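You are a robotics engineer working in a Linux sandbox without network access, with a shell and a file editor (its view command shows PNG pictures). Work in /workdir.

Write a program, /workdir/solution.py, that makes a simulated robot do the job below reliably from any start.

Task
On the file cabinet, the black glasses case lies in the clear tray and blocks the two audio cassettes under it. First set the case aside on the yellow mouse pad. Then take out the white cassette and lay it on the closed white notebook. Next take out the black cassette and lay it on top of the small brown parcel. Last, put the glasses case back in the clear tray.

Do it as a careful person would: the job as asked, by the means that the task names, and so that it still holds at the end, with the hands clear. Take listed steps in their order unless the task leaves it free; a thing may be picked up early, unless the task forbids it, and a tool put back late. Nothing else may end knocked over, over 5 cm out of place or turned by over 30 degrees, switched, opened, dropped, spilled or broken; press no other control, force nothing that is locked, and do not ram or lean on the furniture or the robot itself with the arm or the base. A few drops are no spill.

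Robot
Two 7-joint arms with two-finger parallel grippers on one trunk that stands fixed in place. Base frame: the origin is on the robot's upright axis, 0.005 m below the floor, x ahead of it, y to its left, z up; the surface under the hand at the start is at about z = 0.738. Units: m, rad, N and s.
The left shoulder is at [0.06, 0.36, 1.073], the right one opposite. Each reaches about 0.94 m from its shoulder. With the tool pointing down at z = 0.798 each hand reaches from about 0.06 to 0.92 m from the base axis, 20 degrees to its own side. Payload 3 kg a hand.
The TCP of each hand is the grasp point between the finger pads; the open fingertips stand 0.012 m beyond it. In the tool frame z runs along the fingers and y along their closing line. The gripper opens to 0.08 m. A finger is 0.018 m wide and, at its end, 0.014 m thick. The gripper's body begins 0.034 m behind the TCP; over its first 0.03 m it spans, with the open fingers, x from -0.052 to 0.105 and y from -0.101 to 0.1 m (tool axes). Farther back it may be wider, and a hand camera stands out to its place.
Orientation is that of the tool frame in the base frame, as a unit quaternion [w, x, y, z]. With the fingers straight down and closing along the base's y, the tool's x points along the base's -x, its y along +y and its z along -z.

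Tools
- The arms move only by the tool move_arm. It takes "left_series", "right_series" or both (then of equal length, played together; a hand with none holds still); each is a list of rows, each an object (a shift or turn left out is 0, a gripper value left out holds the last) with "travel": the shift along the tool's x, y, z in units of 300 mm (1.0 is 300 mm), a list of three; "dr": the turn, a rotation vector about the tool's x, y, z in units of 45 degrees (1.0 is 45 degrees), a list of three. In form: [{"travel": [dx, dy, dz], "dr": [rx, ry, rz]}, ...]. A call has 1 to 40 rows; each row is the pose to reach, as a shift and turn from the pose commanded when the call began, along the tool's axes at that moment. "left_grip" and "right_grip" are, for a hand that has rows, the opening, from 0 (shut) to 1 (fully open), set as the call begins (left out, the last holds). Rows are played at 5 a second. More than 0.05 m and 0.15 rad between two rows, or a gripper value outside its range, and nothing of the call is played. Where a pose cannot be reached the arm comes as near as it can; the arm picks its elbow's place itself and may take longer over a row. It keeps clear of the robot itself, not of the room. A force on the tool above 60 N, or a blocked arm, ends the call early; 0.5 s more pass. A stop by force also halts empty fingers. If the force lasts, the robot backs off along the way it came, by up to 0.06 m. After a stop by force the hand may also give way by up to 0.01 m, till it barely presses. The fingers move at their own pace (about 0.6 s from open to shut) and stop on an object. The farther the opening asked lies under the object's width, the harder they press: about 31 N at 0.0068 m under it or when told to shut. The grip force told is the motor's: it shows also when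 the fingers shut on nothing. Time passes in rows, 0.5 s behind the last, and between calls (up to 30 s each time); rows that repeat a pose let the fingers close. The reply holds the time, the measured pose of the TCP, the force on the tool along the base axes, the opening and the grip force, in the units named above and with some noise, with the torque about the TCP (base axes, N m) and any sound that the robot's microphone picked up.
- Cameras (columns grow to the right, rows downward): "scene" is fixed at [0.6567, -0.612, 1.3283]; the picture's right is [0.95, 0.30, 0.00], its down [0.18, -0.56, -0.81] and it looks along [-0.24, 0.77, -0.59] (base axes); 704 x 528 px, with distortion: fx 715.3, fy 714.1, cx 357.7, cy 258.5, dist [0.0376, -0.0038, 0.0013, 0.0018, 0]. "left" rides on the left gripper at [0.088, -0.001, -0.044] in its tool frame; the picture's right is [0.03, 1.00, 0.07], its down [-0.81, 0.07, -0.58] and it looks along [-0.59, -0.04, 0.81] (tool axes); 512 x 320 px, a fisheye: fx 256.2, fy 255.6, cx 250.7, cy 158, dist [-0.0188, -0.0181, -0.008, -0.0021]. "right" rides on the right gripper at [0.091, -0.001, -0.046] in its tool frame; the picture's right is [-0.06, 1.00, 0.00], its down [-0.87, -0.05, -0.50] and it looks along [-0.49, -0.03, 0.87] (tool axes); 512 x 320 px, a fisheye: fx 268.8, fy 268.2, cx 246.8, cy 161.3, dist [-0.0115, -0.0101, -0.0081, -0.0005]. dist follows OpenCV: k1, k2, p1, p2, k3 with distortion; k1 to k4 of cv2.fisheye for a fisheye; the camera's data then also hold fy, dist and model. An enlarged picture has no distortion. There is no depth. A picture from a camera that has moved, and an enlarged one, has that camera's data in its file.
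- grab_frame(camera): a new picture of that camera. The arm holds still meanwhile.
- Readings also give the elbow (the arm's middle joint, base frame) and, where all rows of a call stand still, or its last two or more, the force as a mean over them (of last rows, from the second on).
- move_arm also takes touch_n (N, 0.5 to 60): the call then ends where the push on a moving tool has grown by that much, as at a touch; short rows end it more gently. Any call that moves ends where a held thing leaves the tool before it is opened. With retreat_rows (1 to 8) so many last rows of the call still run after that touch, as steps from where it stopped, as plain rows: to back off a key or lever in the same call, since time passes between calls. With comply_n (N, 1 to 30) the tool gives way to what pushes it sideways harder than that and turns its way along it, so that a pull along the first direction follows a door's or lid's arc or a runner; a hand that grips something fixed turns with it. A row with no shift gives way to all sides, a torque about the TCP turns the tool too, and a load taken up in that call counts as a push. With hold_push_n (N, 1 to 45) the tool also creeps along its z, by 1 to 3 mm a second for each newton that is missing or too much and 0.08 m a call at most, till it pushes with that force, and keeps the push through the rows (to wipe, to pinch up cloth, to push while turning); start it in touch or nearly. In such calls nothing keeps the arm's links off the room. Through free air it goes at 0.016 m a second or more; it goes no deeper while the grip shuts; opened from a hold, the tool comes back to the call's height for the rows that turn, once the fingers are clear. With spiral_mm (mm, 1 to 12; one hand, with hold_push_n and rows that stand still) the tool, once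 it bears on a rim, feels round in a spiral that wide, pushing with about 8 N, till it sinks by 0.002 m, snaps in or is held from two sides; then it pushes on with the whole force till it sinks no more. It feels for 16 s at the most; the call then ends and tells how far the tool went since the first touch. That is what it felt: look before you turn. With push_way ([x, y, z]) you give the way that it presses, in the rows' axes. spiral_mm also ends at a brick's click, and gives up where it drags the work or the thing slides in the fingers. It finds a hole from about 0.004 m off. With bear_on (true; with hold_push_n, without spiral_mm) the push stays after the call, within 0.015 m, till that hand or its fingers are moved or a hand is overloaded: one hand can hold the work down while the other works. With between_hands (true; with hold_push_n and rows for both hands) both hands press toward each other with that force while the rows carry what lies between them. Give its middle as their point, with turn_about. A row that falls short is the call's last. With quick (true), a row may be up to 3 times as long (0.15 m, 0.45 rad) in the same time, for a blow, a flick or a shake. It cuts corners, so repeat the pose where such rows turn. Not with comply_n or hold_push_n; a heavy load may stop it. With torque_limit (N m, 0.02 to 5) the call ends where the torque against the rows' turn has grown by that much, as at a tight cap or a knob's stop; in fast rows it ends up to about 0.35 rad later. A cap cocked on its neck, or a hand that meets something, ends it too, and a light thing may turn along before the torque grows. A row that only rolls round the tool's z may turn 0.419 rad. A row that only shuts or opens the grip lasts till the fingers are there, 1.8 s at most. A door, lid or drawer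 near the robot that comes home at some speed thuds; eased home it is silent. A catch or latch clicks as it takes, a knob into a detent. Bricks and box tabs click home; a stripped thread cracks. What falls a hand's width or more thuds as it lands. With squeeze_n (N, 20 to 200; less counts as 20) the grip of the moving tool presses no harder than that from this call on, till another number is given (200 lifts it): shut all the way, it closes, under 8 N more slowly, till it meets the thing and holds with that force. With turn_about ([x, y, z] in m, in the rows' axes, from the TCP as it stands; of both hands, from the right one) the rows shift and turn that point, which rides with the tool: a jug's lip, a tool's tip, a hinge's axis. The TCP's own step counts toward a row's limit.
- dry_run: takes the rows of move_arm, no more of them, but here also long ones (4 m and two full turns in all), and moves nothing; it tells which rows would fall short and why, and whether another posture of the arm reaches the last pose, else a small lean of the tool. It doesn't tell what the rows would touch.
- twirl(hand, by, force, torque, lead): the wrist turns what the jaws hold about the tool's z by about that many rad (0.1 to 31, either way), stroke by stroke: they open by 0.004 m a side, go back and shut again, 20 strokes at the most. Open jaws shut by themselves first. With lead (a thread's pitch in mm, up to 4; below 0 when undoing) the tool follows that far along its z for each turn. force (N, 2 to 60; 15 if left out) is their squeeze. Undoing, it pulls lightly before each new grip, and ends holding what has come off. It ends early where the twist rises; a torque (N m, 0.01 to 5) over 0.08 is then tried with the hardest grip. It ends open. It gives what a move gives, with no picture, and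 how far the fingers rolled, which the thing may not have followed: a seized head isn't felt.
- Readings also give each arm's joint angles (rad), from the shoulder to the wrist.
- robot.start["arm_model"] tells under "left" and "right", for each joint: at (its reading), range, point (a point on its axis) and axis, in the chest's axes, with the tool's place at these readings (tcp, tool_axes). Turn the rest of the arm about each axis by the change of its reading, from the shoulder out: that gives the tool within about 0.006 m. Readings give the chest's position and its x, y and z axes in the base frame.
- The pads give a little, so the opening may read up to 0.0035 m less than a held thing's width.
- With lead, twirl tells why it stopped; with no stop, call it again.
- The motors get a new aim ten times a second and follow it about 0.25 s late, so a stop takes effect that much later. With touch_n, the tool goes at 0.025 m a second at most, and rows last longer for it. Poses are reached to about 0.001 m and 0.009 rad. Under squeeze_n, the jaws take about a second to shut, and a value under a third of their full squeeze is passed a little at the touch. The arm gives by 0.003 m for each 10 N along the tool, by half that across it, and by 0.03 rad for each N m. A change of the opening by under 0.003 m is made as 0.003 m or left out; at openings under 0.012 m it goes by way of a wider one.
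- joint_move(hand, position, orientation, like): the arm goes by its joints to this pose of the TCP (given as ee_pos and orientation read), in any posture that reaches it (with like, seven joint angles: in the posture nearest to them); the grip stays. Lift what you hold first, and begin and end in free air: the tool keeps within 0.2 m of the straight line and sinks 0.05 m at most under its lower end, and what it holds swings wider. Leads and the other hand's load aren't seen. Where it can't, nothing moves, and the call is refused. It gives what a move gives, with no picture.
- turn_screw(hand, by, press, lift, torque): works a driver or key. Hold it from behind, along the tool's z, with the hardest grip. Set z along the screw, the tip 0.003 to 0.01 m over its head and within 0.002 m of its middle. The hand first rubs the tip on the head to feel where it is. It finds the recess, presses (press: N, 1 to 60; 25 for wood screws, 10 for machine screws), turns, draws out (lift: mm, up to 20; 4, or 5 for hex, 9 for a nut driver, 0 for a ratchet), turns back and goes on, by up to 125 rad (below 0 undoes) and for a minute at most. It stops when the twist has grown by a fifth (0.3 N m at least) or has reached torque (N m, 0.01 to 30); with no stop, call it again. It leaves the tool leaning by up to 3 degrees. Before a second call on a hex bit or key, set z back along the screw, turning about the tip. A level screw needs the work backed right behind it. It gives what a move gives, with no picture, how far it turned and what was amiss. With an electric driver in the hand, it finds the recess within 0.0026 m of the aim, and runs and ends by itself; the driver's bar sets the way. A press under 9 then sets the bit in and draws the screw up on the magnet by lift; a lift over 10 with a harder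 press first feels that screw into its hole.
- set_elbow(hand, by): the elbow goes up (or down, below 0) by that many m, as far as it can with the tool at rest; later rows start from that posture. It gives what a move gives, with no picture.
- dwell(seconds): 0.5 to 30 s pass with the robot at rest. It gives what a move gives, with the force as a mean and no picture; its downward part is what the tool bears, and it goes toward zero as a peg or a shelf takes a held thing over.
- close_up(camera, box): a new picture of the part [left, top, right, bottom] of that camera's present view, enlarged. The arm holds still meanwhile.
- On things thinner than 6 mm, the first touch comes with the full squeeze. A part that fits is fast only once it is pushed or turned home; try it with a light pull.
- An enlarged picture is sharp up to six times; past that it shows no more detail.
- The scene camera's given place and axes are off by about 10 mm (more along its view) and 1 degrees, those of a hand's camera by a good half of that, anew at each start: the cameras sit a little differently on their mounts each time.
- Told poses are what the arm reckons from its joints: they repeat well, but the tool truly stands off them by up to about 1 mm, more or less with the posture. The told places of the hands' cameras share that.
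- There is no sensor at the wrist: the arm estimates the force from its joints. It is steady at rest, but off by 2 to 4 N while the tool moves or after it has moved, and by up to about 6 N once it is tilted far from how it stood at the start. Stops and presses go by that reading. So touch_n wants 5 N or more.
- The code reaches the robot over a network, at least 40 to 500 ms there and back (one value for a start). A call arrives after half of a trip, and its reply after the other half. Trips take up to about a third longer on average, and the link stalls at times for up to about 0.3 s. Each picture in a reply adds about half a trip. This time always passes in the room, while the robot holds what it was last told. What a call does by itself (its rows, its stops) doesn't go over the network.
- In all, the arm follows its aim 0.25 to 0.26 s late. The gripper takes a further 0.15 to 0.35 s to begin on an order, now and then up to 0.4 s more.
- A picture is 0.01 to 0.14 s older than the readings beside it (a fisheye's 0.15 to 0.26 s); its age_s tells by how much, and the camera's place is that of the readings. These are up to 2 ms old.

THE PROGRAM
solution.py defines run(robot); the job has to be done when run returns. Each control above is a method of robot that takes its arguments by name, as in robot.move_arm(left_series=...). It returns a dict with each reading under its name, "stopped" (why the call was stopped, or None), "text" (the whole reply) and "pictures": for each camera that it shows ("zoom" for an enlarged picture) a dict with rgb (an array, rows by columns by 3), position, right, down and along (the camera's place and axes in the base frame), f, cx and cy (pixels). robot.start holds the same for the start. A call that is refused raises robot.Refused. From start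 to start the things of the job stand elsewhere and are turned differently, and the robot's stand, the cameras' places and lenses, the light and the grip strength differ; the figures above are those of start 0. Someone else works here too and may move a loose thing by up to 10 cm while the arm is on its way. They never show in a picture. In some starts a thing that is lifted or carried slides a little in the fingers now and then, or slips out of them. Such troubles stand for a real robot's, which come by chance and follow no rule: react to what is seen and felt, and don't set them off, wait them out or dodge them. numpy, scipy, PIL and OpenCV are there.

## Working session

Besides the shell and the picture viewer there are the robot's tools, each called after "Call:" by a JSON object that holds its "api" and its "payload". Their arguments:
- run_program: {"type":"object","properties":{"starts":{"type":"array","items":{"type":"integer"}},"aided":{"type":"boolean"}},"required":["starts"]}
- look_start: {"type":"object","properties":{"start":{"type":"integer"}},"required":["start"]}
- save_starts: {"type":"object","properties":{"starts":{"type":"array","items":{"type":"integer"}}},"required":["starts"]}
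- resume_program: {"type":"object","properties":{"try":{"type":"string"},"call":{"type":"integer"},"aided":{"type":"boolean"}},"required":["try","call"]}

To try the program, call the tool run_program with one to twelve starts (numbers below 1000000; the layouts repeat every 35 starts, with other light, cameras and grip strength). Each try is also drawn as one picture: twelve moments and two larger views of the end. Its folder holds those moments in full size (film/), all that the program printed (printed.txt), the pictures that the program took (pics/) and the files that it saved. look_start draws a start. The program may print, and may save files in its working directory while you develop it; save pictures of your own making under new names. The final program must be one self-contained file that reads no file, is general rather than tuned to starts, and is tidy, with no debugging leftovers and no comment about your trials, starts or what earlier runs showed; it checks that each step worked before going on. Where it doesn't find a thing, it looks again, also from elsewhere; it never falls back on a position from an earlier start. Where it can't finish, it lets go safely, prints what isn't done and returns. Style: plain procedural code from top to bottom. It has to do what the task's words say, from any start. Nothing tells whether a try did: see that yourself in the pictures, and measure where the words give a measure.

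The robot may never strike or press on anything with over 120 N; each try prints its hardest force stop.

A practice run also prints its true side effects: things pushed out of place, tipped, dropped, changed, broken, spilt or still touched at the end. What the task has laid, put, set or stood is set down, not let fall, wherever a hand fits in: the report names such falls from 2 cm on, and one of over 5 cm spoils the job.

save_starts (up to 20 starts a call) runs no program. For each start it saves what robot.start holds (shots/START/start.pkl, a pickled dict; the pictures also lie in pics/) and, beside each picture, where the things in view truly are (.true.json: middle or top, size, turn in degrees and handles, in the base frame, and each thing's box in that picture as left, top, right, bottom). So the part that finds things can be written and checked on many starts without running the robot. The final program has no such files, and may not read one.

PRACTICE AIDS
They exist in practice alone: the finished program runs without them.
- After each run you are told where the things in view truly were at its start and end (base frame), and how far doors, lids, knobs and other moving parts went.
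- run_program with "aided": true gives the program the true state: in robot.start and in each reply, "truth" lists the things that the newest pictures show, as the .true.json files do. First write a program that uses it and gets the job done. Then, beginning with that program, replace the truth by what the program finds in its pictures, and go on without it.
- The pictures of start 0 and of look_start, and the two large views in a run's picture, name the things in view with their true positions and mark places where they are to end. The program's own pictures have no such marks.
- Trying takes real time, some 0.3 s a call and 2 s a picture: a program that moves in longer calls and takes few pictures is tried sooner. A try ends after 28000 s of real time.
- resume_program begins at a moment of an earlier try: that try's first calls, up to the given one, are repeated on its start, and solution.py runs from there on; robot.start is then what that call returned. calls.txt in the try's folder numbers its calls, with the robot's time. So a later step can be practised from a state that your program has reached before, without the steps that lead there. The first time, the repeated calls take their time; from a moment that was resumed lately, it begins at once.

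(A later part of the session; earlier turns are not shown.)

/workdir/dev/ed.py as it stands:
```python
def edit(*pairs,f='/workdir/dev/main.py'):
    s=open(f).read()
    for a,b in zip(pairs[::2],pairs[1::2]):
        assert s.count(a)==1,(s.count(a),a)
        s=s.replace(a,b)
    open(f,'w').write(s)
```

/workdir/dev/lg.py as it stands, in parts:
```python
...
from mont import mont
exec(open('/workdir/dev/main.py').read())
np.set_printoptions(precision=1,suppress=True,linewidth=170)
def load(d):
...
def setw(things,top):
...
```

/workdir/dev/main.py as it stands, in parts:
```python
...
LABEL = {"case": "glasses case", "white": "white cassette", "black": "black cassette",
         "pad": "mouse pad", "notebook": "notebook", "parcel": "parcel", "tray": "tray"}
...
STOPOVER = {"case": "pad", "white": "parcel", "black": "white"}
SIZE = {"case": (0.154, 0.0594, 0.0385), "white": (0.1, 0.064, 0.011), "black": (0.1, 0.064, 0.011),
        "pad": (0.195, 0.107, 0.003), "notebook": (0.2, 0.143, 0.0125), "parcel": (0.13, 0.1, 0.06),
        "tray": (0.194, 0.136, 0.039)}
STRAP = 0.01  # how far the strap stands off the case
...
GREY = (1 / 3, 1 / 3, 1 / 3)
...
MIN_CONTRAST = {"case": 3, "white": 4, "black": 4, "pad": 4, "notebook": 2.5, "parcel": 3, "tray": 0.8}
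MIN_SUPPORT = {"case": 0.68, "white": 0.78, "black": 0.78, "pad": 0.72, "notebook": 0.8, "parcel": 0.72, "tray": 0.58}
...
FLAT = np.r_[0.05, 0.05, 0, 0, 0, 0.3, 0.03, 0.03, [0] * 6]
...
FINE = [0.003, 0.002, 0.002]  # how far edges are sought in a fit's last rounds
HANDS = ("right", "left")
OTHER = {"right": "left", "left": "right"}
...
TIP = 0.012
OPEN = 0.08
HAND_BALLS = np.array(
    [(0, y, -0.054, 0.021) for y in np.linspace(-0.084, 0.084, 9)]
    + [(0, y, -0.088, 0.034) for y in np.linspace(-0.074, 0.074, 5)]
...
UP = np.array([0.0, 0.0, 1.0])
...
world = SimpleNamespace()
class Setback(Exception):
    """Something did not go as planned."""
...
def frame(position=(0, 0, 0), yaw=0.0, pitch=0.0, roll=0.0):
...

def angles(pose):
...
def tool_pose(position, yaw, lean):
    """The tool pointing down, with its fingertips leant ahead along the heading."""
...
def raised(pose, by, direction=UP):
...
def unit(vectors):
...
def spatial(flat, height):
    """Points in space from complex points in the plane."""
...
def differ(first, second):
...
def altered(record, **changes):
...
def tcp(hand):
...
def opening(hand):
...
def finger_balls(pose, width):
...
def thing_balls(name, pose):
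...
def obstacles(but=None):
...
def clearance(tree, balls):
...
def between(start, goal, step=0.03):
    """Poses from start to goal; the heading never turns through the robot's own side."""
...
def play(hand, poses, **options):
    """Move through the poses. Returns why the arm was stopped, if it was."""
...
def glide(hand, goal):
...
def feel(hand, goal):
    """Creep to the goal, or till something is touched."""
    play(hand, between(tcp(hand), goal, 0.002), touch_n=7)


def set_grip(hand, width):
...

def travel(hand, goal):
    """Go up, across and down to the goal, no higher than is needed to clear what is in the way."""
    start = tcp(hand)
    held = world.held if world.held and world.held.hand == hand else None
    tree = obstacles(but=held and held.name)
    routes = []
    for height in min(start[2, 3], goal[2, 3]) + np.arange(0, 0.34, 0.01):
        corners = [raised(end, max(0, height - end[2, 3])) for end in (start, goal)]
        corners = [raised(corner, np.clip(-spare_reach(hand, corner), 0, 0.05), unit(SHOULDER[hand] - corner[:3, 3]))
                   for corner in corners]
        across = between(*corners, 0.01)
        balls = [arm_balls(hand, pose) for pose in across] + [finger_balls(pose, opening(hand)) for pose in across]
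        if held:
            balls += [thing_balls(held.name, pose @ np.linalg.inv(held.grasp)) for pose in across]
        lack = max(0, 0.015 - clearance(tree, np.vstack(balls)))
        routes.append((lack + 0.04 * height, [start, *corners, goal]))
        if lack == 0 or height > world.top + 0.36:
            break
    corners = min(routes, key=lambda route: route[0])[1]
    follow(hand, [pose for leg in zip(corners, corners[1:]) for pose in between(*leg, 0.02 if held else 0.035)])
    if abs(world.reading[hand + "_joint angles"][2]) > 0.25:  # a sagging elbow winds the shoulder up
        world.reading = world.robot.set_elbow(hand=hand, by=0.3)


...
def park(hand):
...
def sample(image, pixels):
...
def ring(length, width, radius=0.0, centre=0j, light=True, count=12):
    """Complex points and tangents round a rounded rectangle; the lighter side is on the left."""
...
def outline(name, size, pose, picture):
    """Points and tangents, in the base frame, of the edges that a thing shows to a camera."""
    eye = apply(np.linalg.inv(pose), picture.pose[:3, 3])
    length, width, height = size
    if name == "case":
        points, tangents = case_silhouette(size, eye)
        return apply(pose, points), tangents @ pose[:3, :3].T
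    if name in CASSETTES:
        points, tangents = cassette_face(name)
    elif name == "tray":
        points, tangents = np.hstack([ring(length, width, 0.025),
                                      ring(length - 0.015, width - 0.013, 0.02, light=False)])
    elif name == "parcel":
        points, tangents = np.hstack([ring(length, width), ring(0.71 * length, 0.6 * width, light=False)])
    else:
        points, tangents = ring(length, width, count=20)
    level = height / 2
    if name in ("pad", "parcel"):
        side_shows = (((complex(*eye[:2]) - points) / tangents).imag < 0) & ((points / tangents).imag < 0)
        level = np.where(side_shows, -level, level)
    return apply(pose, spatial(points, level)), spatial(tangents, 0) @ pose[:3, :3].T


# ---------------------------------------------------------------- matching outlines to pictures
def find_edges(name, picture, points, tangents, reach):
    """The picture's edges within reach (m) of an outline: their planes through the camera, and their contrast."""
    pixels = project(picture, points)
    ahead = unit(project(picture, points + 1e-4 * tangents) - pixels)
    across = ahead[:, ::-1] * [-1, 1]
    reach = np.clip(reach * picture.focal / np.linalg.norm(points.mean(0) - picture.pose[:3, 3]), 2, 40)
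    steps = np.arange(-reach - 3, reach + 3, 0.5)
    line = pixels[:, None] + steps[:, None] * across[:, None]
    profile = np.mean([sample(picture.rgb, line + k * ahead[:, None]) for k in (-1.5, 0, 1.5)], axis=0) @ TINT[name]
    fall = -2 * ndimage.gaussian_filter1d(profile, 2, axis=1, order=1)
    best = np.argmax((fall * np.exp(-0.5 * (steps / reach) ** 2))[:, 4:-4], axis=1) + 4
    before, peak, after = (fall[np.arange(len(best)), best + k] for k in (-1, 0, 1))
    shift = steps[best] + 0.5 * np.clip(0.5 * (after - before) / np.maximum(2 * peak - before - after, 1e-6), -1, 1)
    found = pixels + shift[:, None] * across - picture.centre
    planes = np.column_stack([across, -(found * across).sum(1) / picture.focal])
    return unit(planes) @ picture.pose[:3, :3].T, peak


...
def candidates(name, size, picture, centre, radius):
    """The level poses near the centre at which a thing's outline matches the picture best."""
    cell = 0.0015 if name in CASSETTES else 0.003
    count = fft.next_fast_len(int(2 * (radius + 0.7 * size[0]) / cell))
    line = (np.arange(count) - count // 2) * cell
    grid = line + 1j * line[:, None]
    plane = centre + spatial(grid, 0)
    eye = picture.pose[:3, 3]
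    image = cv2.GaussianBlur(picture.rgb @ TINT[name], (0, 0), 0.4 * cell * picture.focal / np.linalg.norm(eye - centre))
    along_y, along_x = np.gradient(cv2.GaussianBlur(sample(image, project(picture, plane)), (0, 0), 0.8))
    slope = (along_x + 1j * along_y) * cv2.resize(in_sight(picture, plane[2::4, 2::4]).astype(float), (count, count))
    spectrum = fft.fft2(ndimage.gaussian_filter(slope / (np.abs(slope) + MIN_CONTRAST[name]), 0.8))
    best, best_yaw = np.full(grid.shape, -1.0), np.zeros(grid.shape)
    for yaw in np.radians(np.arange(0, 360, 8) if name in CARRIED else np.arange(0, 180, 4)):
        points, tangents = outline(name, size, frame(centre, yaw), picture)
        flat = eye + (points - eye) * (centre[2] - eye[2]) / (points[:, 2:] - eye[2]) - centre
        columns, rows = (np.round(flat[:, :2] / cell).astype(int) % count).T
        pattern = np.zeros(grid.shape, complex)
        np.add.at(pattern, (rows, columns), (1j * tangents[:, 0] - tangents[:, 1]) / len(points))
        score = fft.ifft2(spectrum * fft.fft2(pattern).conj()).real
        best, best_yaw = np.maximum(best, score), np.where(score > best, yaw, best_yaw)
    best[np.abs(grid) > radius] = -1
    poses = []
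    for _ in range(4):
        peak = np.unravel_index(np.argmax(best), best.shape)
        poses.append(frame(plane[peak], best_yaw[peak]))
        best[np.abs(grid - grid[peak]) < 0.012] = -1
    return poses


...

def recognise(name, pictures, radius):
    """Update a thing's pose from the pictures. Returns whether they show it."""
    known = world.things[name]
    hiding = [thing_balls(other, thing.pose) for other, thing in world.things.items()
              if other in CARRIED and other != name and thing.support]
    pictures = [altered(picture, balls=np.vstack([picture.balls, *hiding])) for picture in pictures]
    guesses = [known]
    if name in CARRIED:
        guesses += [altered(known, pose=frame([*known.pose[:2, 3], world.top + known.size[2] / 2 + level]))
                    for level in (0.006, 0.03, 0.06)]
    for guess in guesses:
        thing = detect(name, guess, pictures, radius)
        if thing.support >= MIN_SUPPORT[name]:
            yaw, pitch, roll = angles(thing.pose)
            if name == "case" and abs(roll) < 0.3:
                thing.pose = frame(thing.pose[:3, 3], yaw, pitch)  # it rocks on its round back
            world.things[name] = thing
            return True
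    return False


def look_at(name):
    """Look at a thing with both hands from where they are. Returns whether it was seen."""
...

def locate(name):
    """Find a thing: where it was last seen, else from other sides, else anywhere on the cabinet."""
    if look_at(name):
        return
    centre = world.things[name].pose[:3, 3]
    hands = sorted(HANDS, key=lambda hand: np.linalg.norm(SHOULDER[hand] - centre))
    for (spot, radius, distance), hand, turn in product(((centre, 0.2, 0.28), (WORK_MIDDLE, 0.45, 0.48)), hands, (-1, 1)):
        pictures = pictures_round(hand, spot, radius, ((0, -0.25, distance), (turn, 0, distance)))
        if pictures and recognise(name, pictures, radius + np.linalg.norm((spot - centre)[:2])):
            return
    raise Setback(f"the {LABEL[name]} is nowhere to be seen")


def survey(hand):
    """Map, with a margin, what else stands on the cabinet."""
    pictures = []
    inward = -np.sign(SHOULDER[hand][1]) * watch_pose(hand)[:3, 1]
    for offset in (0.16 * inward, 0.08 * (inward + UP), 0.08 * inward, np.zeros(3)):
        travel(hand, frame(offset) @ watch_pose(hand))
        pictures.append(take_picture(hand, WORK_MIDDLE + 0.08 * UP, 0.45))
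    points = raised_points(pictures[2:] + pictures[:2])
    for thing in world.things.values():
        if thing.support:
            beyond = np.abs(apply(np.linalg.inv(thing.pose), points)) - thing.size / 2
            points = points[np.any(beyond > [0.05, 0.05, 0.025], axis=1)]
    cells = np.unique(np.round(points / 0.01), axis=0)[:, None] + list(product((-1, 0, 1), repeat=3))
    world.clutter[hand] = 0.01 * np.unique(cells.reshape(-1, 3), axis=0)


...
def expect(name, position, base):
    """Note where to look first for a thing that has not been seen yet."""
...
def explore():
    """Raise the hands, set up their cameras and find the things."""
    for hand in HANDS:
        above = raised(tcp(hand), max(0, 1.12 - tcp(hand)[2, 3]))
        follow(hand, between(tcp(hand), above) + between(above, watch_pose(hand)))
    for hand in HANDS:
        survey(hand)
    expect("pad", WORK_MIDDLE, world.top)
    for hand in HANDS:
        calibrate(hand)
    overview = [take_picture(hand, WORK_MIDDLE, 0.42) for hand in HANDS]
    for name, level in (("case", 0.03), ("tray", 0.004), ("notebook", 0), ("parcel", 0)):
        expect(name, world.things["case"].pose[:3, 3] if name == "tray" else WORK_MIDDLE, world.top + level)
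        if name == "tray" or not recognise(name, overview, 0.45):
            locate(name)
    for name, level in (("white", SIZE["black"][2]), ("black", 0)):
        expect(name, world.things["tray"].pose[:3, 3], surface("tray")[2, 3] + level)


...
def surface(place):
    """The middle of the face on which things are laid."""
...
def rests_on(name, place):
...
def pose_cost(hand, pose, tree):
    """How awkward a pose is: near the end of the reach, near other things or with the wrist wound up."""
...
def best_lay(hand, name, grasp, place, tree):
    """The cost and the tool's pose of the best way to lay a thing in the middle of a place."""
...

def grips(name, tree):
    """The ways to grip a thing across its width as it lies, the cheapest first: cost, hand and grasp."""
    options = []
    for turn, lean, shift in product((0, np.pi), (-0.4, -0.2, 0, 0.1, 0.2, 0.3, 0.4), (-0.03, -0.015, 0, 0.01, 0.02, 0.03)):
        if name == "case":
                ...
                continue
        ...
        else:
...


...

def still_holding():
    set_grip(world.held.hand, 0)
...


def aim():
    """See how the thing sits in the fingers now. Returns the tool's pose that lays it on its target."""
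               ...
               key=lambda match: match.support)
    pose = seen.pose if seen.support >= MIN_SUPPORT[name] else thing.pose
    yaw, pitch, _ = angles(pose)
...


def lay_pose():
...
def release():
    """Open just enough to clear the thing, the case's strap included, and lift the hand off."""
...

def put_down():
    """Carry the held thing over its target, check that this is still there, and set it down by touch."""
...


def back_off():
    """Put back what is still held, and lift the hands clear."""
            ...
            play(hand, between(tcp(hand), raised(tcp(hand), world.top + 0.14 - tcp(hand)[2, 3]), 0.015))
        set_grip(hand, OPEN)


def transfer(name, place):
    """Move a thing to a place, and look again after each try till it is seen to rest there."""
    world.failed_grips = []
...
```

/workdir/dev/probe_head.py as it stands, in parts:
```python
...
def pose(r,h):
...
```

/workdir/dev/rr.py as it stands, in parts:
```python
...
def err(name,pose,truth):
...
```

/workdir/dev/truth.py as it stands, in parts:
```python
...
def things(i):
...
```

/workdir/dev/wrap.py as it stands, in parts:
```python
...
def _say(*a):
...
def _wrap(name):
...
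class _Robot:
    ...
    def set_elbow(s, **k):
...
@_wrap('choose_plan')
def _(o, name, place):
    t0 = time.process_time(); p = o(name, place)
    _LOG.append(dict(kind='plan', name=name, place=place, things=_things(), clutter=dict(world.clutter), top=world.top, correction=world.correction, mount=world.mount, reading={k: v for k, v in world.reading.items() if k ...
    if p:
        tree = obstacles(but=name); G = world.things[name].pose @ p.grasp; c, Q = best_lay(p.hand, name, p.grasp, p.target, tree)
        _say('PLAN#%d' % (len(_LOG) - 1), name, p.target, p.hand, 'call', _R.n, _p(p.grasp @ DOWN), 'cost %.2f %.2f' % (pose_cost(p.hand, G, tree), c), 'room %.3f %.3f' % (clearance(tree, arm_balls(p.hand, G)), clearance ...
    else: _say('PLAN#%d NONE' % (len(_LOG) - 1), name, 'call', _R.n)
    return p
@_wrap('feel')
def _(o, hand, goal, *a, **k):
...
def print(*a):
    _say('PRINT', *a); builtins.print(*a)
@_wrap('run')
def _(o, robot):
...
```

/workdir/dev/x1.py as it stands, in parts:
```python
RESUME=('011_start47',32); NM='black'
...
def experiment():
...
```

View /workdir/tmp/a.png

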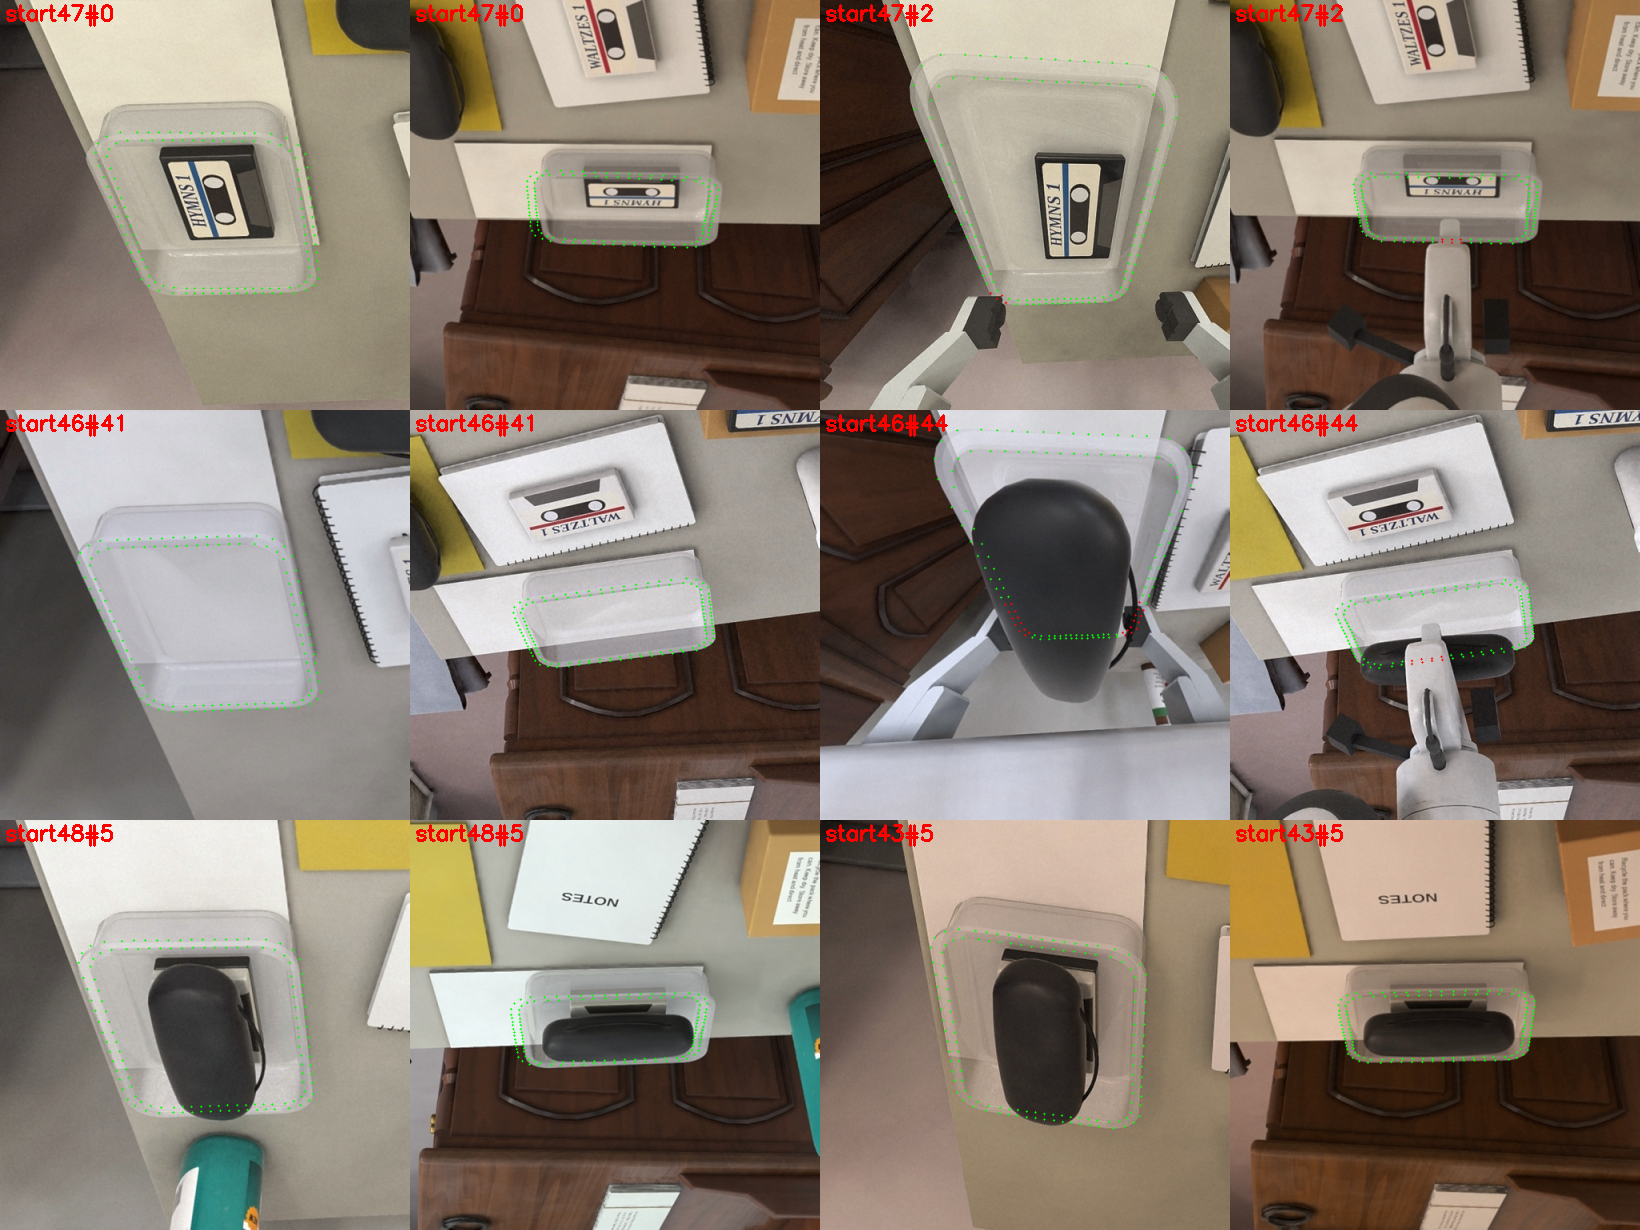

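```bash
cd /workdir/dev; cat > et.py <<'E'
from rr import *
import lg
src=open('/workdir/dev/main.py').read(); V=sys.argv[1]
if 'a' in V: src=src.replace("    best = np.argmax((fall *","    if name=='tray': fall=np.abs(fall)\n    best = np.argmax((fall *")
if 'b' in V: src=src.replace('''    level = height / 2
''','''    level = height / 2
    if name == "tray":
        foot = ring(length - 0.022, width - 0.021, 0.018)
        foot = foot[:, ((complex(*eye[:2]) - foot[0]) / foot[1]).imag < -0.4 * eye[2]]
        level = np.repeat([level, -level], [len(points), foot.shape[1]])
        points, tangents = np.hstack([[points, tangents], foot])
''')
if 'c' in V: src=src.replace("    spectrum = fft.fft2(ndimage.gaussian_filter(slope / (np.abs(slope) + MIN_CONTRAST[name]), 0.8))","    spectrum = fft.fft2(ndimage.gaussian_filter((slope / (np.abs(slope) + MIN_CONTRAST[name]))**2, 0.8))").replace("(1j * tangents[:, 0] - tangents[:, 1]) / len","(1j * tangents[:, 0] - tangents[:, 1])**2 / len")
G={}; exec(src,G); W=G['world']; R=[]; rng=np.random.default_rng(0)
for d in sorted(glob.glob('/workdir/runs/01[01]_*')):
    L,pic=load(d); n=0
    for k,e in enumerate(L):
        if e['kind']=='recognise' and e['name']=='tray' and n<4:
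            n+=1; setw(e['before'],e['top']); W.things,W.top=world.things,world.top
            t=W.things['tray']; t.pose=frame(np.r_[rng.uniform(-.07,.07,2),0])@t.pose; t.size=np.array(SIZE['tray']); P=[pic(i) for i in e['pics']]
            f=G['fit']('tray',t,P,[.008,.004]+FINE,FLAT)[0]; fe=np.abs(err('tray',f.pose,e['truth'])[:2]).max()
            ok=G['recognise']('tray',P,e['radius']); t=W.things['tray']; E=err('tray',t.pose,e['truth'])
            R.append([n,ok*t.support,*E,f.support*(fe>20),t.size[0]/W.things['pad'].size[0]])
            if not ok or np.abs(E[:2]).max()>3: print(d[-7:],k,n,ok,'%.2f'%t.support,E)
R=np.array(R); np.set_printoptions(precision=2); print(np.percentile(R[:,1:],[0,10,50,90,100],axis=0))
E
(python et.py a > /tmp/a.txt & python et.py abc > /tmp/b.txt; wait); cat /tmp/a.txt /tmp/b.txt;  python et.py ac
```

```text
start14 5 1 True 0.83 [4 3 0 0]
start14 47 4 True 0.76 [8 0 0 0]
start16 53 4 True 0.77 [25 35 -1  0]
_start3 50 3 True 0.83 [-11   2  -2   0]
_start5 50 3 True 0.85 [3 4 1 0]
_start6 5 1 True 0.87 [ 4  0 -1 -1]
start35 45 2 True 0.87 [ 0 -4  0 -1]
start35 48 3 True 0.81 [-2 -6  0  0]
start39 47 4 True 0.85 [-3 -4 -1 -1]
start43 62 4 True 0.79 [ 2 -4  0  0]
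start44 5 1 True 0.89 [ 0 -4  0  0]
start44 41 2 True 0.91 [ 1 -5  0  0]
start44 49 4 True 0.83 [-7 -8  0  0]
start45 54 4 True 0.76 [-4 -2  0  0]
start47 5 1 True 0.84 [-2  4  1  0]
start48 59 3 True 0.81 [-9  1  1  0]
[[  0.76 -11.    -8.    -2.    -2.     0.     0.96]
 [  0.82  -2.1   -4.    -1.    -1.     0.37   0.99]
 [  0.9    0.    -1.     0.     0.     0.56   1.  ]
 [  0.94   2.1    1.1    1.     0.     0.68   1.03]
 [  0.96  25.    35.     1.     0.     0.72   1.04]]
start14 5 1 True 0.84 [4 3 0 0]
start14 41 2 True 0.83 [ 5 -2  0  0]
start14 47 4 True 0.79 [-3 -4  0  0]
start16 53 4 True 0.81 [ 8  0 -1  0]
_start3 50 3 True 0.84 [-9  8 -2  0]
start35 48 3 True 0.81 [-2 -6  0  0]
start39 44 3 True 0.88 [ 4  5 -1 -1]
start42 5 1 True 0.85 [4 4 1 0]
start43 62 4 True 0.80 [-5 -4  0  0]
start44 5 1 True 0.89 [-8  5  0  0]
start44 41 2 True 0.90 [ 1 -5  0  0]
start44 45 3 True 0.83 [ 4 -3  0 -1]
start44 49 4 True 0.84 [ 8 -4  0  0]
start46 44 3 True 0.81 [ 7  0 -1  1]
start47 5 1 True 0.86 [-2  4  1  0]
start54 44 3 True 0.80 [8 0 0 0]
_start6 5 1 True 0.88 [ 5  1 -1  0]
[[ 0.79 -9.   -6.   -2.   -3.    0.    0.94]
 [ 0.81 -2.   -3.   -1.   -1.    0.38  1.  ]
 [ 0.88  0.    0.    0.    0.    0.57  1.01]
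 [ 0.92  4.1   3.    1.    0.    0.65  1.04]
 [ 0.94  8.    8.    1.    1.    0.71  1.05]]
start14 5 1 True 0.83 [4 3 0 0]
start14 47 4 True 0.80 [-3 -4  0  0]
start16 50 3 True 0.85 [-5 -1 -1  0]
_start2 51 3 True 0.65 [ 3 49  0 -2]
_start3 50 3 True 0.83 [-12   8  -2   0]
_start6 5 1 True 0.87 [ 5  0 -1 -1]
start35 45 2 True 0.85 [-4 -2  0  0]
start35 48 3 True 0.81 [-2 -6  0  0]
start39 44 3 True 0.82 [13  6 -1  0]
start39 47 4 True 0.82 [ 1 -7 -1 -1]
start43 62 4 True 0.79 [ 2 -4  0  0]
start44 5 1 True 0.89 [ 0 -4  0  0]
start44 41 2 True 0.91 [ 1 -5  0  0]
start47 5 1 True 0.86 [0 4 1 0]
start48 59 3 True 0.77 [-2 53  1 -1]
start54 44 3 True 0.76 [ 0 45  0  0]
_start6 5 1 True 0.88 [ 4  1 -1  0]
[[  0.65 -12.    -7.    -2.    -2.     0.     0.95]
 [  0.82  -2.    -3.1   -1.    -1.     0.37   1.  ]
 [  0.89   0.     0.     0.     0.     0.56   1.01]
 [  0.94   2.1    3.1    1.     0.     0.68   1.03]
 [  0.96  13.    53.     1.     1.     0.72   1.05]]
```

```bash
cd /workdir/dev; python - <<'E'
from ed import edit
edit('''if 'b' in V:''','''if 'f' in V: src=src.replace("    fall = -2 *","    if name=='tray': profile=-np.abs(profile-np.percentile(sample(picture.rgb, (pixels - 0.003 * picture.focal / np.linalg.norm(points.mean(0) - picture.pose[:3, 3]) * 0 * across)[None]) @ GREY,%s))\\n    fall = -2 *"%sys.argv[2])
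if 'b' in V:''',"            if not ok or np.abs(E[:2]).max()>3: print(d[-7:],k,n,ok,'%.2f'%t.support,E)","            if not ok or np.abs(E[:2]).max()>3: print(d[-2:],k,n,'%.2f'%(ok*t.support),E[:2],end='; ')",'print(np.percentile(R[:,1:],[0,10,50,90,100]','print();print(np.percentile(R[:,1:],[0,50,100]',f='et.py')
E
(python et.py f 50 > /tmp/a.txt & python et.py f 75 > /tmp/b.txt; wait); cat /tmp/a.txt /tmp/b.txt; (python et.py x > /tmp/a.txt & python et.py fb 65 > /tmp/b.txt; wait); cat /tmp/a.txt /tmp/b.txt
```

```text
14 44 3 0.65 [ 0 -6]; 16 50 3 0.78 [ 3 -6]; t2 51 3 0.77 [0 6]; t3 50 3 0.67 [-14   7]; t5 50 3 0.73 [0 7]; 35 48 3 0.67 [-2 -6]; 43 59 3 0.79 [-1  4]; 44 5 1 0.76 [ 0 -6]; 44 49 4 0.79 [-7 -4]; 48 59 3 0.73 [-7  6]; 
[[  0.65 -14.    -6.    -2.    -1.     0.     0.94]
 [  0.82   0.     0.     0.     0.     0.39   1.  ]
 [  0.88   3.     7.     1.     2.     0.56   1.02]]
16 50 3 0.78 [-6  8]; t3 50 3 0.68 [-28   9]; 39 44 3 0.79 [4 6]; 43 59 3 0.81 [-1  5]; 44 49 4 0.74 [-6 -6]; 48 59 3 0.81 [-6  6]; 
[[  0.64 -28.    -6.    -2.    -2.     0.     0.92]
 [  0.83   0.     1.     0.     0.     0.38   1.  ]
 [  0.89   4.     9.     1.     1.     0.56   1.01]]
14 41 2 0.76 [-5  1]; 16 50 3 0.76 [-9  6]; t2 51 3 0.62 [-1  4]; t3 50 3 0.73 [-14   9]; 35 48 3 0.76 [-8  1]; 39 44 3 0.79 [-4  4]; 44 41 2 0.70 [ 6 -8]; 44 49 4 0.68 [-6 -8]; 45 51 3 0.73 [0 7]; 46 5 1 0.80 [-5  4]; 46 41 2 0.79 [-7  2]; 46 44 3 0.77 [0 7]; 47 5 1 0.79 [-7  2]; 48 5 1 0.81 [-10   2]; 48 56 2 0.80 [-10   2]; 48 59 3 0.67 [-2  5]; 
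[[  0.62 -14.    -8.    -2.    -2.     0.     0.93]
 [  0.79  -1.     1.     0.     0.     0.36   1.01]
 [  0.85   6.     9.     1.     3.     0.54   1.02]]
14 44 3 0.63 [-38  -4]; t2 48 2 0.60 [-12   2]; t2 54 4 0.00 [29  0]; t3 50 3 0.71 [-13   6]; 35 48 3 0.82 [-5 -3]; 43 59 3 0.85 [-1  5]; 44 49 4 0.76 [-7 -4]; 48 59 3 0.85 [-7  9]; 54 44 3 0.78 [1 4]; 
[[  0.   -38.    -4.    -2.    -2.     0.     0.95]
 [  0.84   0.     1.     0.     0.     0.39   1.01]
 [  0.89  29.     9.     1.     2.     0.54   1.04]]
```

```bash
cd /workdir/dev; grep -n "set_elbow\|stray matches\|tray" main.py | head -40; ls ../runs | tail -4; grep -B14 -A6 -m1 "does not come" ../runs/011_start43/trace.txt | cut -c1-140
```

```text
17:STEPS = (("case", "pad"), ("white", "notebook"), ("black", "parcel"), ("case", "tray"))
19:         "pad": "mouse pad", "notebook": "notebook", "parcel": "parcel", "tray": "tray"}
27:        "tray": (0.194, 0.136, 0.039)}
34:        "pad": (0, 1, -1), "notebook": (0, 0.2, 0.8), "parcel": (1, 0, -1), "tray": GREY}
35:MIN_CONTRAST = {"case": 3, "white": 4, "black": 4, "pad": 4, "notebook": 2.5, "parcel": 3, "tray": 0.8}
36:MIN_SUPPORT = {"case": 0.68, "white": 0.78, "black": 0.78, "pad": 0.72, "notebook": 0.8, "parcel": 0.72, "tray": 0.58}
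182:    if name == "tray":
267:        world.reading = world.robot.set_elbow(hand=hand, by=0.3)
410:    elif name == "tray":
522:    """Whether a match is really the other cassette, or the white writing pad under the tray."""
528:    return name == "notebook" and np.linalg.norm((thing.pose - world.things["tray"].pose)[:2, 3]) < 0.1
571:    for radius, area in ((0.015, 1e-4), (0.05, 4e-4)):  # stray matches have little surface round them
669:    for name, level in (("case", 0.03), ("tray", 0.004), ("notebook", 0), ("parcel", 0)):
670:        expect(name, world.things["case"].pose[:3, 3] if name == "tray" else WORK_MIDDLE, world.top + level)
671:        if name == "tray" or not recognise(name, overview, 0.45):
674:        expect(name, world.things["tray"].pose[:3, 3], surface("tray")[2, 3] + level)
682:    return raised(thing.pose, TRAY_FLOOR - thing.size[2] / 2 if place == "tray" else thing.size[2] / 2)
761:    if name in CASSETTES:  # the fingers narrow on the way down, to fit between the tray's walls
822:    hover = 0.052 if target == "tray" else 0.03
907:        print("Done: the cassettes lie on the notebook and the parcel, and the glasses case is back in the tray.")
012_start47
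013_start47
014_start42
015_start47
 232.4   see#31 parcel 0.94 (0.7157 0.1808 0.7575 | -33.1 0.0 0.0) L 0.129  ERR [ 1 -1  0] yaw -0 tilt 0
 232.4 PLAN#32 black white right call 160 (0.0000 0.0000 0.0095 | 180.0 0.0 0.0) cost 0.07 0.16 room 0.013 0.037 finger 0.0026 0.1s
 243.5   see#33 black 0.95 (0.7730 -0.0897 0.7405 | -134.9 0.8 -0.0) L 0.100  ERR [0 1 1] yaw 0 tilt 0
 247.6   feel [-1.  -1.3  0.6] 
 249.7   feel [-1.  -1.2  4.7] 
 251.3   grip 0.0626 of 0.0640 force 59.6 call 169
 251.3   carry height 0.068
 255.9   see#34 white 0.79 (0.6308 0.0190 0.8020 | 37.7 1.8 11.6) L 0.100 MOVED 0.068 ERR [ 11 -35  23] yaw -10 tilt 1
 255.9   carry height 0.114
 261.7   see#35 white 0.94 (0.6016 0.0419 0.7459 | 137.2 -0.4 1.2) L 0.100 MOVED 0.067 ERR [-1  0  1] yaw 0 tilt 0
 261.7   carry height 0.110
 266.5   see#36 white 0.79 (0.6317 0.0206 0.8028 | 39.7 1.1 11.6) L 0.100 MOVED 0.068 ERR [ 10 -32  23] yaw -8 tilt 2
 266.5   carry height 0.114
 272.2   see#37 white 0.95 (0.6017 0.0421 0.7460 | 137.2 -0.4 0.7) L 0.100 MOVED 0.068 ERR [ 0 -1  1] yaw 0 tilt 0
 272.2 PRINT Trying the black cassette again: the black cassette does not come down on the white cassette
 273.9   carry height 0.110
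 279.0   feel [-0.1  0.2 68.9]  the held thing 
 285.6   see#38 black 0.96 (0.7733 -0.0892 0.7404 | -134.7 0.7 -0.2) L 0.100 MOVED 0.042 ERR [-1  1  0] yaw 0 tilt 0
 285.6   see#39 parcel 0.90 (0.7144 0.1816 0.7575 | -33.3 0.0 0.0) L 0.129  ERR [ 0 -1  0] yaw -0 tilt 0
 285.6 PLAN#40 black white right call 193 (0.0000 0.0000 0.0095 | 180.0 0.0 0.0) cost 0.09 0.16 room 0.012 0.034 finger 0.0025 0.1s
 289.8   see#41 black 0.94 (0.7734 -0.0890 0.7405 | -134.8 0.9 -0.1) L 0.100  ERR [-1  1  0] yaw 0 tilt 0
```

```bash
cd /workdir/runs; grep -A22 -m1 "STOP" 011_start48/trace.txt | cut -c1-160; echo; grep -A7 -m1 STOP 011_start35/trace.txt | cut -c1-160
```

```text
 229.7   STOP call 124 stopped in row 15 (right hand): the held thing left the tool; the comm []
 233.7 PRINT Trying the white cassette again: stopped in row 15 (right hand): the held thing left the tool; the commanded pose is now the measured one
 240.2   see#24 white 0.99 (0.6574 0.0140 0.7556 | -72.6 -0.7 -0.1) L 0.100 MOVED 0.061 ERR [ 1 -1  2] yaw -1 tilt 0
 240.2   see#25 notebook 0.98 (0.6307 0.0396 0.7425 | -59.8 0.0 0.0) L 0.201  ERR [ 0 -3  1] yaw 0 tilt 0
 240.2 PLAN#26 white notebook left call 132 (0.0000 0.0000 0.0095 | 0.0 0.0 0.0) cost 0.05 0.03 room 0.040 0.028 finger 0.0047 0.2s
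 254.5   see#27 white 0.98 (0.6577 0.0134 0.7537 | -72.6 -0.1 -0.3) L 0.100  ERR [ 1 -1  0] yaw -1 tilt 0
 260.3   feel [ 0.1 -0.1  4.7]  the force on th
 262.9   feel [0.3 0.1 8.7]  the force on th
 262.9 PRINT Trying the white cassette again: the fingers did not get round the white cassette
 268.0   see#28 white 0.98 (0.6300 0.0649 0.7538 | -71.9 -0.2 -0.5) L 0.100 MOVED 0.058 ERR [1 0 0] yaw 0 tilt 0
 268.0   see#29 notebook 0.93 (0.6313 0.0394 0.7425 | -59.8 0.0 0.0) L 0.201  ERR [ 1 -2  1] yaw 0 tilt 0
 268.0 PLAN#30 white notebook left call 148 (0.0000 0.0000 0.0095 | 0.0 0.0 0.0) cost 0.06 0.03 room 0.017 0.028 finger 0.0025 0.2s
 274.1   see#31 white 0.98 (0.6299 0.0647 0.7538 | -71.9 -0.1 -0.4) L 0.100  ERR [1 0 0] yaw 0 tilt 0
 279.5   feel [-0.   0.4  0.4] 
 282.2   feel [ 0.1 -0.1  0.1] 
 284.3   grip 0.0630 of 0.0640 force 40.7 call 157
 286.6   see#32 notebook 0.94 (0.6309 0.0391 0.7425 | -60.0 0.0 0.0) L 0.201  ERR [ 1 -3  1] yaw 0 tilt 0
 286.6   aim#33 0.99 (-0.0007 0.0003 0.0008 | -0.0 0.6 0.4) w 0.0630 ERR [0 0 1] yaw -0 tilt 1
 295.0   feel [ 0.3 -0.7 12.7]  the force on th
 300.6   see#34 white 0.99 (0.6309 0.0389 0.7539 | -59.6 0.0 -0.3) L 0.100  ERR [ 1 -1  0] yaw -1 tilt 0
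 300.6   see#35 notebook 0.95 (0.6311 0.0391 0.7425 | -59.8 0.0 0.0) L 0.201  ERR [ 0 -4  1] yaw 0 tilt 0
 334.6   see#38 black 0.92 (0.7932 -0.1141 0.7493 | -137.1 -0.1 -0.8) L 0.100  ERR [ 1 -1  0] yaw -0 tilt 0
 334.6   see#39 parcel 0.96 (0.7431 0.1759 0.7663 | -46.7 0.0 0.0) L 0.129  ERR [2 0 0] yaw 0 tilt 0

 260.3   STOP call 172 stopped in row 17 (left hand): the held thing left the tool; the comma []
 264.6 PRINT Trying the black cassette again: stopped in row 17 (left hand): the held thing left the tool; the commanded pose is now the measured one
 269.4   see#34 black 0.99 (0.6498 0.1828 0.8044 | 162.6 -0.7 -0.2) L 0.100 MOVED 0.038 ERR [1 0 0] yaw -0 tilt 0
 269.4   see#35 parcel 0.96 (0.6377 0.2426 0.7683 | -50.4 0.0 0.0) L 0.129  ERR [0 0 0] yaw -0 tilt 0
 269.4 PLAN#36 black parcel left call 180 (0.0000 0.0000 0.0095 | 180.0 0.0 0.0) cost 0.00 0.19 room 0.034 0.013 finger 0.0044 0.2s
 274.5   see#37 black 0.99 (0.6498 0.1824 0.8045 | 162.8 -0.8 -0.1) L 0.100  ERR [1 0 0] yaw -0 tilt 0
 278.9   feel [0.4 0.3 0.7] 
 281.1   feel [-0.1 -0.4  0.1] 
```

```bash
cd /workdir/dev; cp main.py main_v1.py; python - <<'E'
from ed import edit
edit('''    fall = -2 * ndimage''','''    if name == "tray":  # the clear rim is lighter than a dark ground, and darker than a white one
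        profile = -np.abs(profile - np.percentile(profile[:, len(steps) // 2], 75))
    fall = -2 * ndimage''',
'''"white": 0.78, "black": 0.78, "pad": 0.72, "notebook": 0.8, "parcel": 0.72, "tray": 0.58}''','''"white": 0.82, "black": 0.82, "pad": 0.72, "notebook": 0.8, "parcel": 0.72, "tray": 0.62}''',
'''    """Creep to the goal, or till something is touched."""
    play(hand,''','''    """Creep to the goal. Returns whether something stopped the hand on the way."""
    return play(hand,''',
'''    if abs(world.reading[hand + "_joint angles"][2]) > 0.25:  # a sagging elbow winds the shoulder up
        world.reading = world.robot.set_elbow(hand=hand, by=0.3)
''','''    lift_elbow(hand)
''',
'''def travel(hand, goal):''','''def lift_elbow(hand):
    """Keep the elbow high, clear of things and of the ends of the shoulder's joints."""
    if abs(world.reading[hand + "_joint angles"][2]) > 0.25:
        world.reading = world.robot.set_elbow(hand=hand, by=0.3)


def travel(hand, goal):''')
s=open('main.py').read()
a=s.index('def grips(name, tree):'); b=s.index('def still_holding():')
s=s[:a]+'''def breadth(name):
    return world.things[name].size[1] + (STRAP if name == "case" else 0)


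def grips(name, lying, tree, leeway):
    """The ways to grip a thing across its width, the cheapest first: cost, hand and grasp.

    The leeway is how far the fingers may have to push its neighbours aside.
    """
    options = []
    for turn, lean, shift in product((0, np.pi), LEANS, (-0.03, -0.015, 0, 0.01, 0.02, 0.03)):
        if name == "case":
            if lean > 0 and shift < 0.09 * lean:  # the camera would come down on it
                continue
            middle = (0, -STRAP / 2, 0.002)
        else:
            middle = (0, 0, TIP * np.cos(lean) + 0.007 * abs(np.sin(lean)) - 0.0025)
        grasp = frame(middle, turn) @ tool_pose([-shift, 0, 0], 0, lean)
        pose = lying @ grasp
        room = clearance(tree, finger_balls(pose, breadth(name) + 0.003))
        if room > -leeway:
            cost = (1.5 * (abs(lean) + np.arccos(min(1, -pose[2, 2]))) + 1000 * shift**2 + 10 * abs(shift)
                    + 200 * max(0, 0.003 - room) + sum(not differ(pose, failed) for failed in world.failed_grips))
            options += [(cost + pose_cost(hand, pose, tree), hand, grasp) for hand in HANDS]
    return sorted((option for option in options if option[0] < np.inf), key=lambda option: option[0])


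def choose_plan(name, place, leeway):
    """The hand and grasp with which to take a thing, and whether to the place or to a stopover."""
    tree = obstacles(but=name)
    targets = {place: 0}
    if STOPOVER[name] != place and not rests_on(name, STOPOVER[name]):
        targets[STOPOVER[name]] = 1.5
    best, plan = np.inf, None
    lying = world.things[name].pose
    for (cost, hand, grasp), (target, detour) in product(grips(name, lying, tree, leeway), targets.items()):
        if cost + detour < best:
            cost += detour + best_lay(hand, name, grasp, target, tree)[0]
            if cost < best:
                best, plan = cost, SimpleNamespace(name=name, hand=hand, grasp=grasp, origin=lying @ grasp, target=target)
    return plan


def easier_spot(name, tree):
    """The short slide after which a thing would be easiest to grip."""
    lying = world.things[name].pose
    options = [(np.inf, np.zeros(3))]
    for direction in spatial(np.exp(1j * (angles(lying)[0] + np.arange(8) * np.pi / 4)), 0):
        rooms = []
        for distance in (0, 0.005, 0.01, 0.015, 0.02, 0.03, 0.04):
            moved = raised(lying, distance, direction)
            rooms.append(min(0, clearance(tree, thing_balls(name, raised(moved, 0.005)))))
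            if rooms[-1] < max(rooms) - 0.001:
                break
            options += [(cost + 10 * distance, distance * direction) for cost, _, _ in grips(name, moved, tree, 0.005)[:1]]
    return min(options, key=lambda option: option[0])[1]


# ---------------------------------------------------------------- handling

def nudge(name):
    """With the fingertips on its top, slide a thing to where it can be gripped. Returns whether there is such a spot."""
    thing, tree = world.things[name], obstacles(but=name)
    slide = easier_spot(name, tree)
    above = thing.pose[:3, 3] + (thing.size[2] / 2 + TIP) * UP
    poses = [(tool_pose(above, yaw, lean), lean) for yaw, lean in product(np.radians(np.arange(-90, 91, 15)), LEANS)]
    cost, hand, pose = min(((abs(lean) + pose_cost(hand, pose, tree) + pose_cost(hand, frame(slide) @ pose, tree), hand, pose)
                            for hand, (pose, lean) in product(HANDS, poses)), key=lambda option: option[0])
    if cost == np.inf or not slide.any():
        return False
    park(OTHER[hand])
    travel(hand, raised(pose, 0.06))
    set_grip(hand, 0.012)
    if feel(hand, raised(pose, -0.01)):
        play(hand, between(tcp(hand), frame(slide) @ tcp(hand), 0.0015), hold_push_n=5)
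    glide(hand, raised(tcp(hand), 0.08))
    set_grip(hand, OPEN)
    return True


def pick_up(plan):
    """Look at the thing from just above it and grip it, unless it has been moved. Returns whether it is held."""
    name, hand = plan.name, plan.hand
    planned = world.things[name].pose
    park(OTHER[hand])
    travel(hand, raised(plan.origin, 0.08, planned[:3, 2]))
    if not look_at(name) or differ(planned, world.things[name].pose):
        return False
    thing = world.things[name]
    pose, normal = thing.pose @ plan.grasp, thing.pose[:3, 2]
    glide(hand, raised(pose, thing.size[2] + 0.008, normal))
    for margin, height in ((0.007, 0.005), (0.003, 0)):  # the fingers narrow on the way down between the tray's walls
        set_grip(hand, breadth(name) + margin)
        feel(hand, raised(pose, height, normal))
    if (tcp(hand) - pose)[:3, 3] @ normal < 0.004:
        set_grip(hand, 0)
        if thing.size[1] - 0.008 < opening(hand) < breadth(name) + 0.004:
            world.held = altered(plan, grasp=np.linalg.inv(thing.pose) @ tcp(hand))
            return True
        set_grip(hand, opening(hand) + 0.01)
    raise Setback(f"the fingers did not get round the {LABEL[name]}")


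'''+s[b:]
a=s.index('def put_down():'); b=s.index('def back_off():')
s=s[:a]+'''def target_stays():
    """Whether the target is still where it was. In doubt, look from higher up, where less of it is hidden."""
    hand, target = world.held.hand, world.held.target
    planned = world.things[target]
    if not look_at(target) or differ(planned.pose, world.things[target].pose):
        world.things[target] = planned
        travel(hand, raised(tcp(hand), 0.1))
        if not look_at(target):
            raise Setback(f"the {LABEL[target]} is not where it was")
        if differ(planned.pose, world.things[target].pose):
            return False
    world.things[target] = planned  # that was seen with nothing in the way
    return True


def put_down():
    """Carry the held thing over its target, check that this is still there, and set it down by touch."""
    hand, name, target = world.held.hand, world.held.name, world.held.target
    hover = 0.052 if target == "tray" else 0.03
    for _ in range(4):
        travel(hand, raised(lay_pose(), hover))
        if not target_stays():
            continue
        goal = aim()
        glide(hand, raised(goal, hover - 0.008))
        if still_holding() and feel(hand, raised(goal, -0.012)) and tcp(hand)[2, 3] < goal[2, 3] + 0.012:
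            return release()
        if not still_holding():
            raise Setback(f"the {LABEL[name]} slipped out")
    raise Setback(f"the {LABEL[name]} does not come down on the {LABEL[target]}")


'''+s[b:]
open('main.py','w').write(s)
edit('''    glide(hand, raised(pose, thing.size[2] + 0.008, normal))
    for margin''','''    set_grip(hand, breadth(name) + 0.007)
    glide(hand, raised(pose, 0.04, normal))
    for margin''',
'''    for margin, height in ((0.007, 0.005), (0.003, 0)):  # the fingers narrow on the way down between the tray's walls
        set_grip(hand, breadth(name) + margin)
        feel(hand, raised(pose, height, normal))
''','''    feel(hand, raised(pose, 0.005, normal))
    set_grip(hand, breadth(name) + 0.003)  # the tray's walls slope inward
    feel(hand, pose)
''',
'''        set_grip(hand, OPEN)


def transfer''','''        set_grip(hand, OPEN)
        lift_elbow(hand)


def transfer''',
'''        locate(name)
        locate(place)
        if laid and rests_on(name, place):
            return
        laid = False
        plan = choose_plan(name, place)
        if not plan:
            break
        try:
            if pick_up(plan):
                put_down()
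                laid = True
        except Setback as setback:
            print(f"Trying the {LABEL[name]} again: {setback}")
            back_off()
''','''        locate(name)
        locate(place)
        if laid and rests_on(name, place):
            return
        look_at("tray")
        laid, plan = False, choose_plan(name, place, 0)
        try:
            if not plan and not nudge(name):
                survey()
                plan = choose_plan(name, place, 0.005)
                if not plan:
                    break
            if plan and pick_up(plan):
                put_down()
                laid = True
        except Setback as setback:
            print(f"Trying the {LABEL[name]} again: {setback}")
            world.failed_grips += [plan.origin] if plan else []
            back_off()
''',
'''            for hand in HANDS:
                park(OTHER[hand])
                survey(hand)
''','''            survey()
''',
'''    for hand in HANDS:
        survey(hand)
    expect("pad"''','''    survey()
    expect("pad"''',
'''def survey(hand):
    """Map, with a margin, what else stands on the cabinet."""
    pictures = []
''','''def clutter_seen_by(hand):
    """Points that cover, with a margin, what else stands on the cabinet."""
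    park(OTHER[hand])
    pictures = []
''',
'''    world.clutter[hand] = 0.01 * np.unique(cells.reshape(-1, 3), axis=0)
''','''    return 0.01 * np.unique(cells.reshape(-1, 3), axis=0)


def survey():
    for hand in HANDS:
        world.clutter[hand] = clutter_seen_by(hand)
''',
'''OPEN = 0.08
''','''OPEN = 0.08
LEANS = (-0.4, -0.2, 0, 0.1, 0.2, 0.3, 0.4)
''',
'''    pose = seen.pose if seen.support >= MIN_SUPPORT[name] else thing.pose''','''    pose = seen.pose if seen.support > 0.65 else thing.pose''')
edit('''def _(o, name, place):
    t0 = time.process_time(); p = o(name, place)''','''def _(o, name, place, leeway):
    t0 = time.process_time(); p = o(name, place, leeway)''',"finger_balls(G, OPEN if name == 'case' else 0.067)","finger_balls(G, breadth(name) + 0.003)",
'''@_wrap('feel')''','''@_wrap('easier_spot')
def _(o, name, tree):
    t0 = time.process_time(); r = o(name, tree); _say('NUDGE', (r * 1000).round(), '%.1fs' % (time.process_time() - t0)); return r
@_wrap('feel')''',
'''    _say('PRINT', *a); builtins.print(*a)''','''    _say('PRINT', *a)
    if not str(a[0]).startswith('Trying'): builtins.print(*a)''',f='wrap.py')
E
cat > drop.py <<'E'

# ======== practice harness: lets things fall on purpose
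_DROPS = {('case', 'pad'): 1, ('white', 'notebook'): 3, ('black', 'parcel'): 3, ('case', 'tray'): 1}
_D = SimpleNamespace(rng=None)
@_wrap('transfer')
def _(o, name, place):
    if _D.rng is None: _D.rng = np.random.default_rng(int(abs(world.robot.start['right_ee_pos'][0]) * 1e4) + SEED)
    _D.step, _D.first = (name, place), world.things[name].pose.copy(); return o(name, place)
@_wrap('put_down')
def _(o):
    h = world.held
    if _DROPS[_D.step] > 0:
        _DROPS[_D.step] -= 1
        a, b = _D.first[:3, 3], surface(_D.step[1])[:3, 3]; way = (b - a) * [1, 1, 0]; tree = obstacles(but=h.name)
        for k in range(30):
            at = a + _D.rng.uniform(0, 1) ** 1.3 * 0.9 * way
            at[2] = world.top + world.things[h.name].size[2] / 2 + {'case': 0.06, 'white': 0.069, 'black': 0.085}[h.name]
            G = frame(at, _D.rng.uniform(-0.5, 0.5)) @ frame(-world.things[h.name].pose[:3, 3]) @ tcp(h.hand)
            G = G if k else frame(at - world.things[h.name].pose[:3, 3]) @ tcp(h.hand)
            G = frame(at, angles(G @ np.linalg.inv(h.grasp))[0]) @ h.grasp
            if pose_cost(h.hand, G, tree) < 1: break
        else: return o()
        d = unit(way) * 0.02; travel(h.hand, frame(-d) @ G); world.held = None
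        play(h.hand, [G, frame(d) @ G], **{h.hand + '_grip': 1.0}); world.things[h.name].pose = G @ np.linalg.inv(h.grasp)
        _say('DROP', h.name, 'call', _R.n); raise Setback('dropped on purpose')
    return o()
E
(cat main.py wrap.py drop.py; echo "SEED=0") > ../solution.py; python -m pyflakes main.py 2>/dev/null; python -c "import ast;ast.parse(open('/workdir/solution.py').read())"
cat > sum.sh <<'E'
#!/bin/bash
for d in /workdir/runs/$1*; do echo "== ${d##*/} plans $(grep -c PLAN $d/trace.txt)"; grep -E "DROP|NUDGE|STOP|PRINT [^D]|FAILED|MOVED|tight|NONE|Error|elbow" $d/trace.txt | grep -vE "see#3 |on purpose" | sed -E 's/ +/ /g; s/L 0\.[0-9]+ //; s/PRINT Trying the//; s/stopped in row//' | cut -c1-125 | head -${2:-30}; done
E
```

```text
(no output)
```

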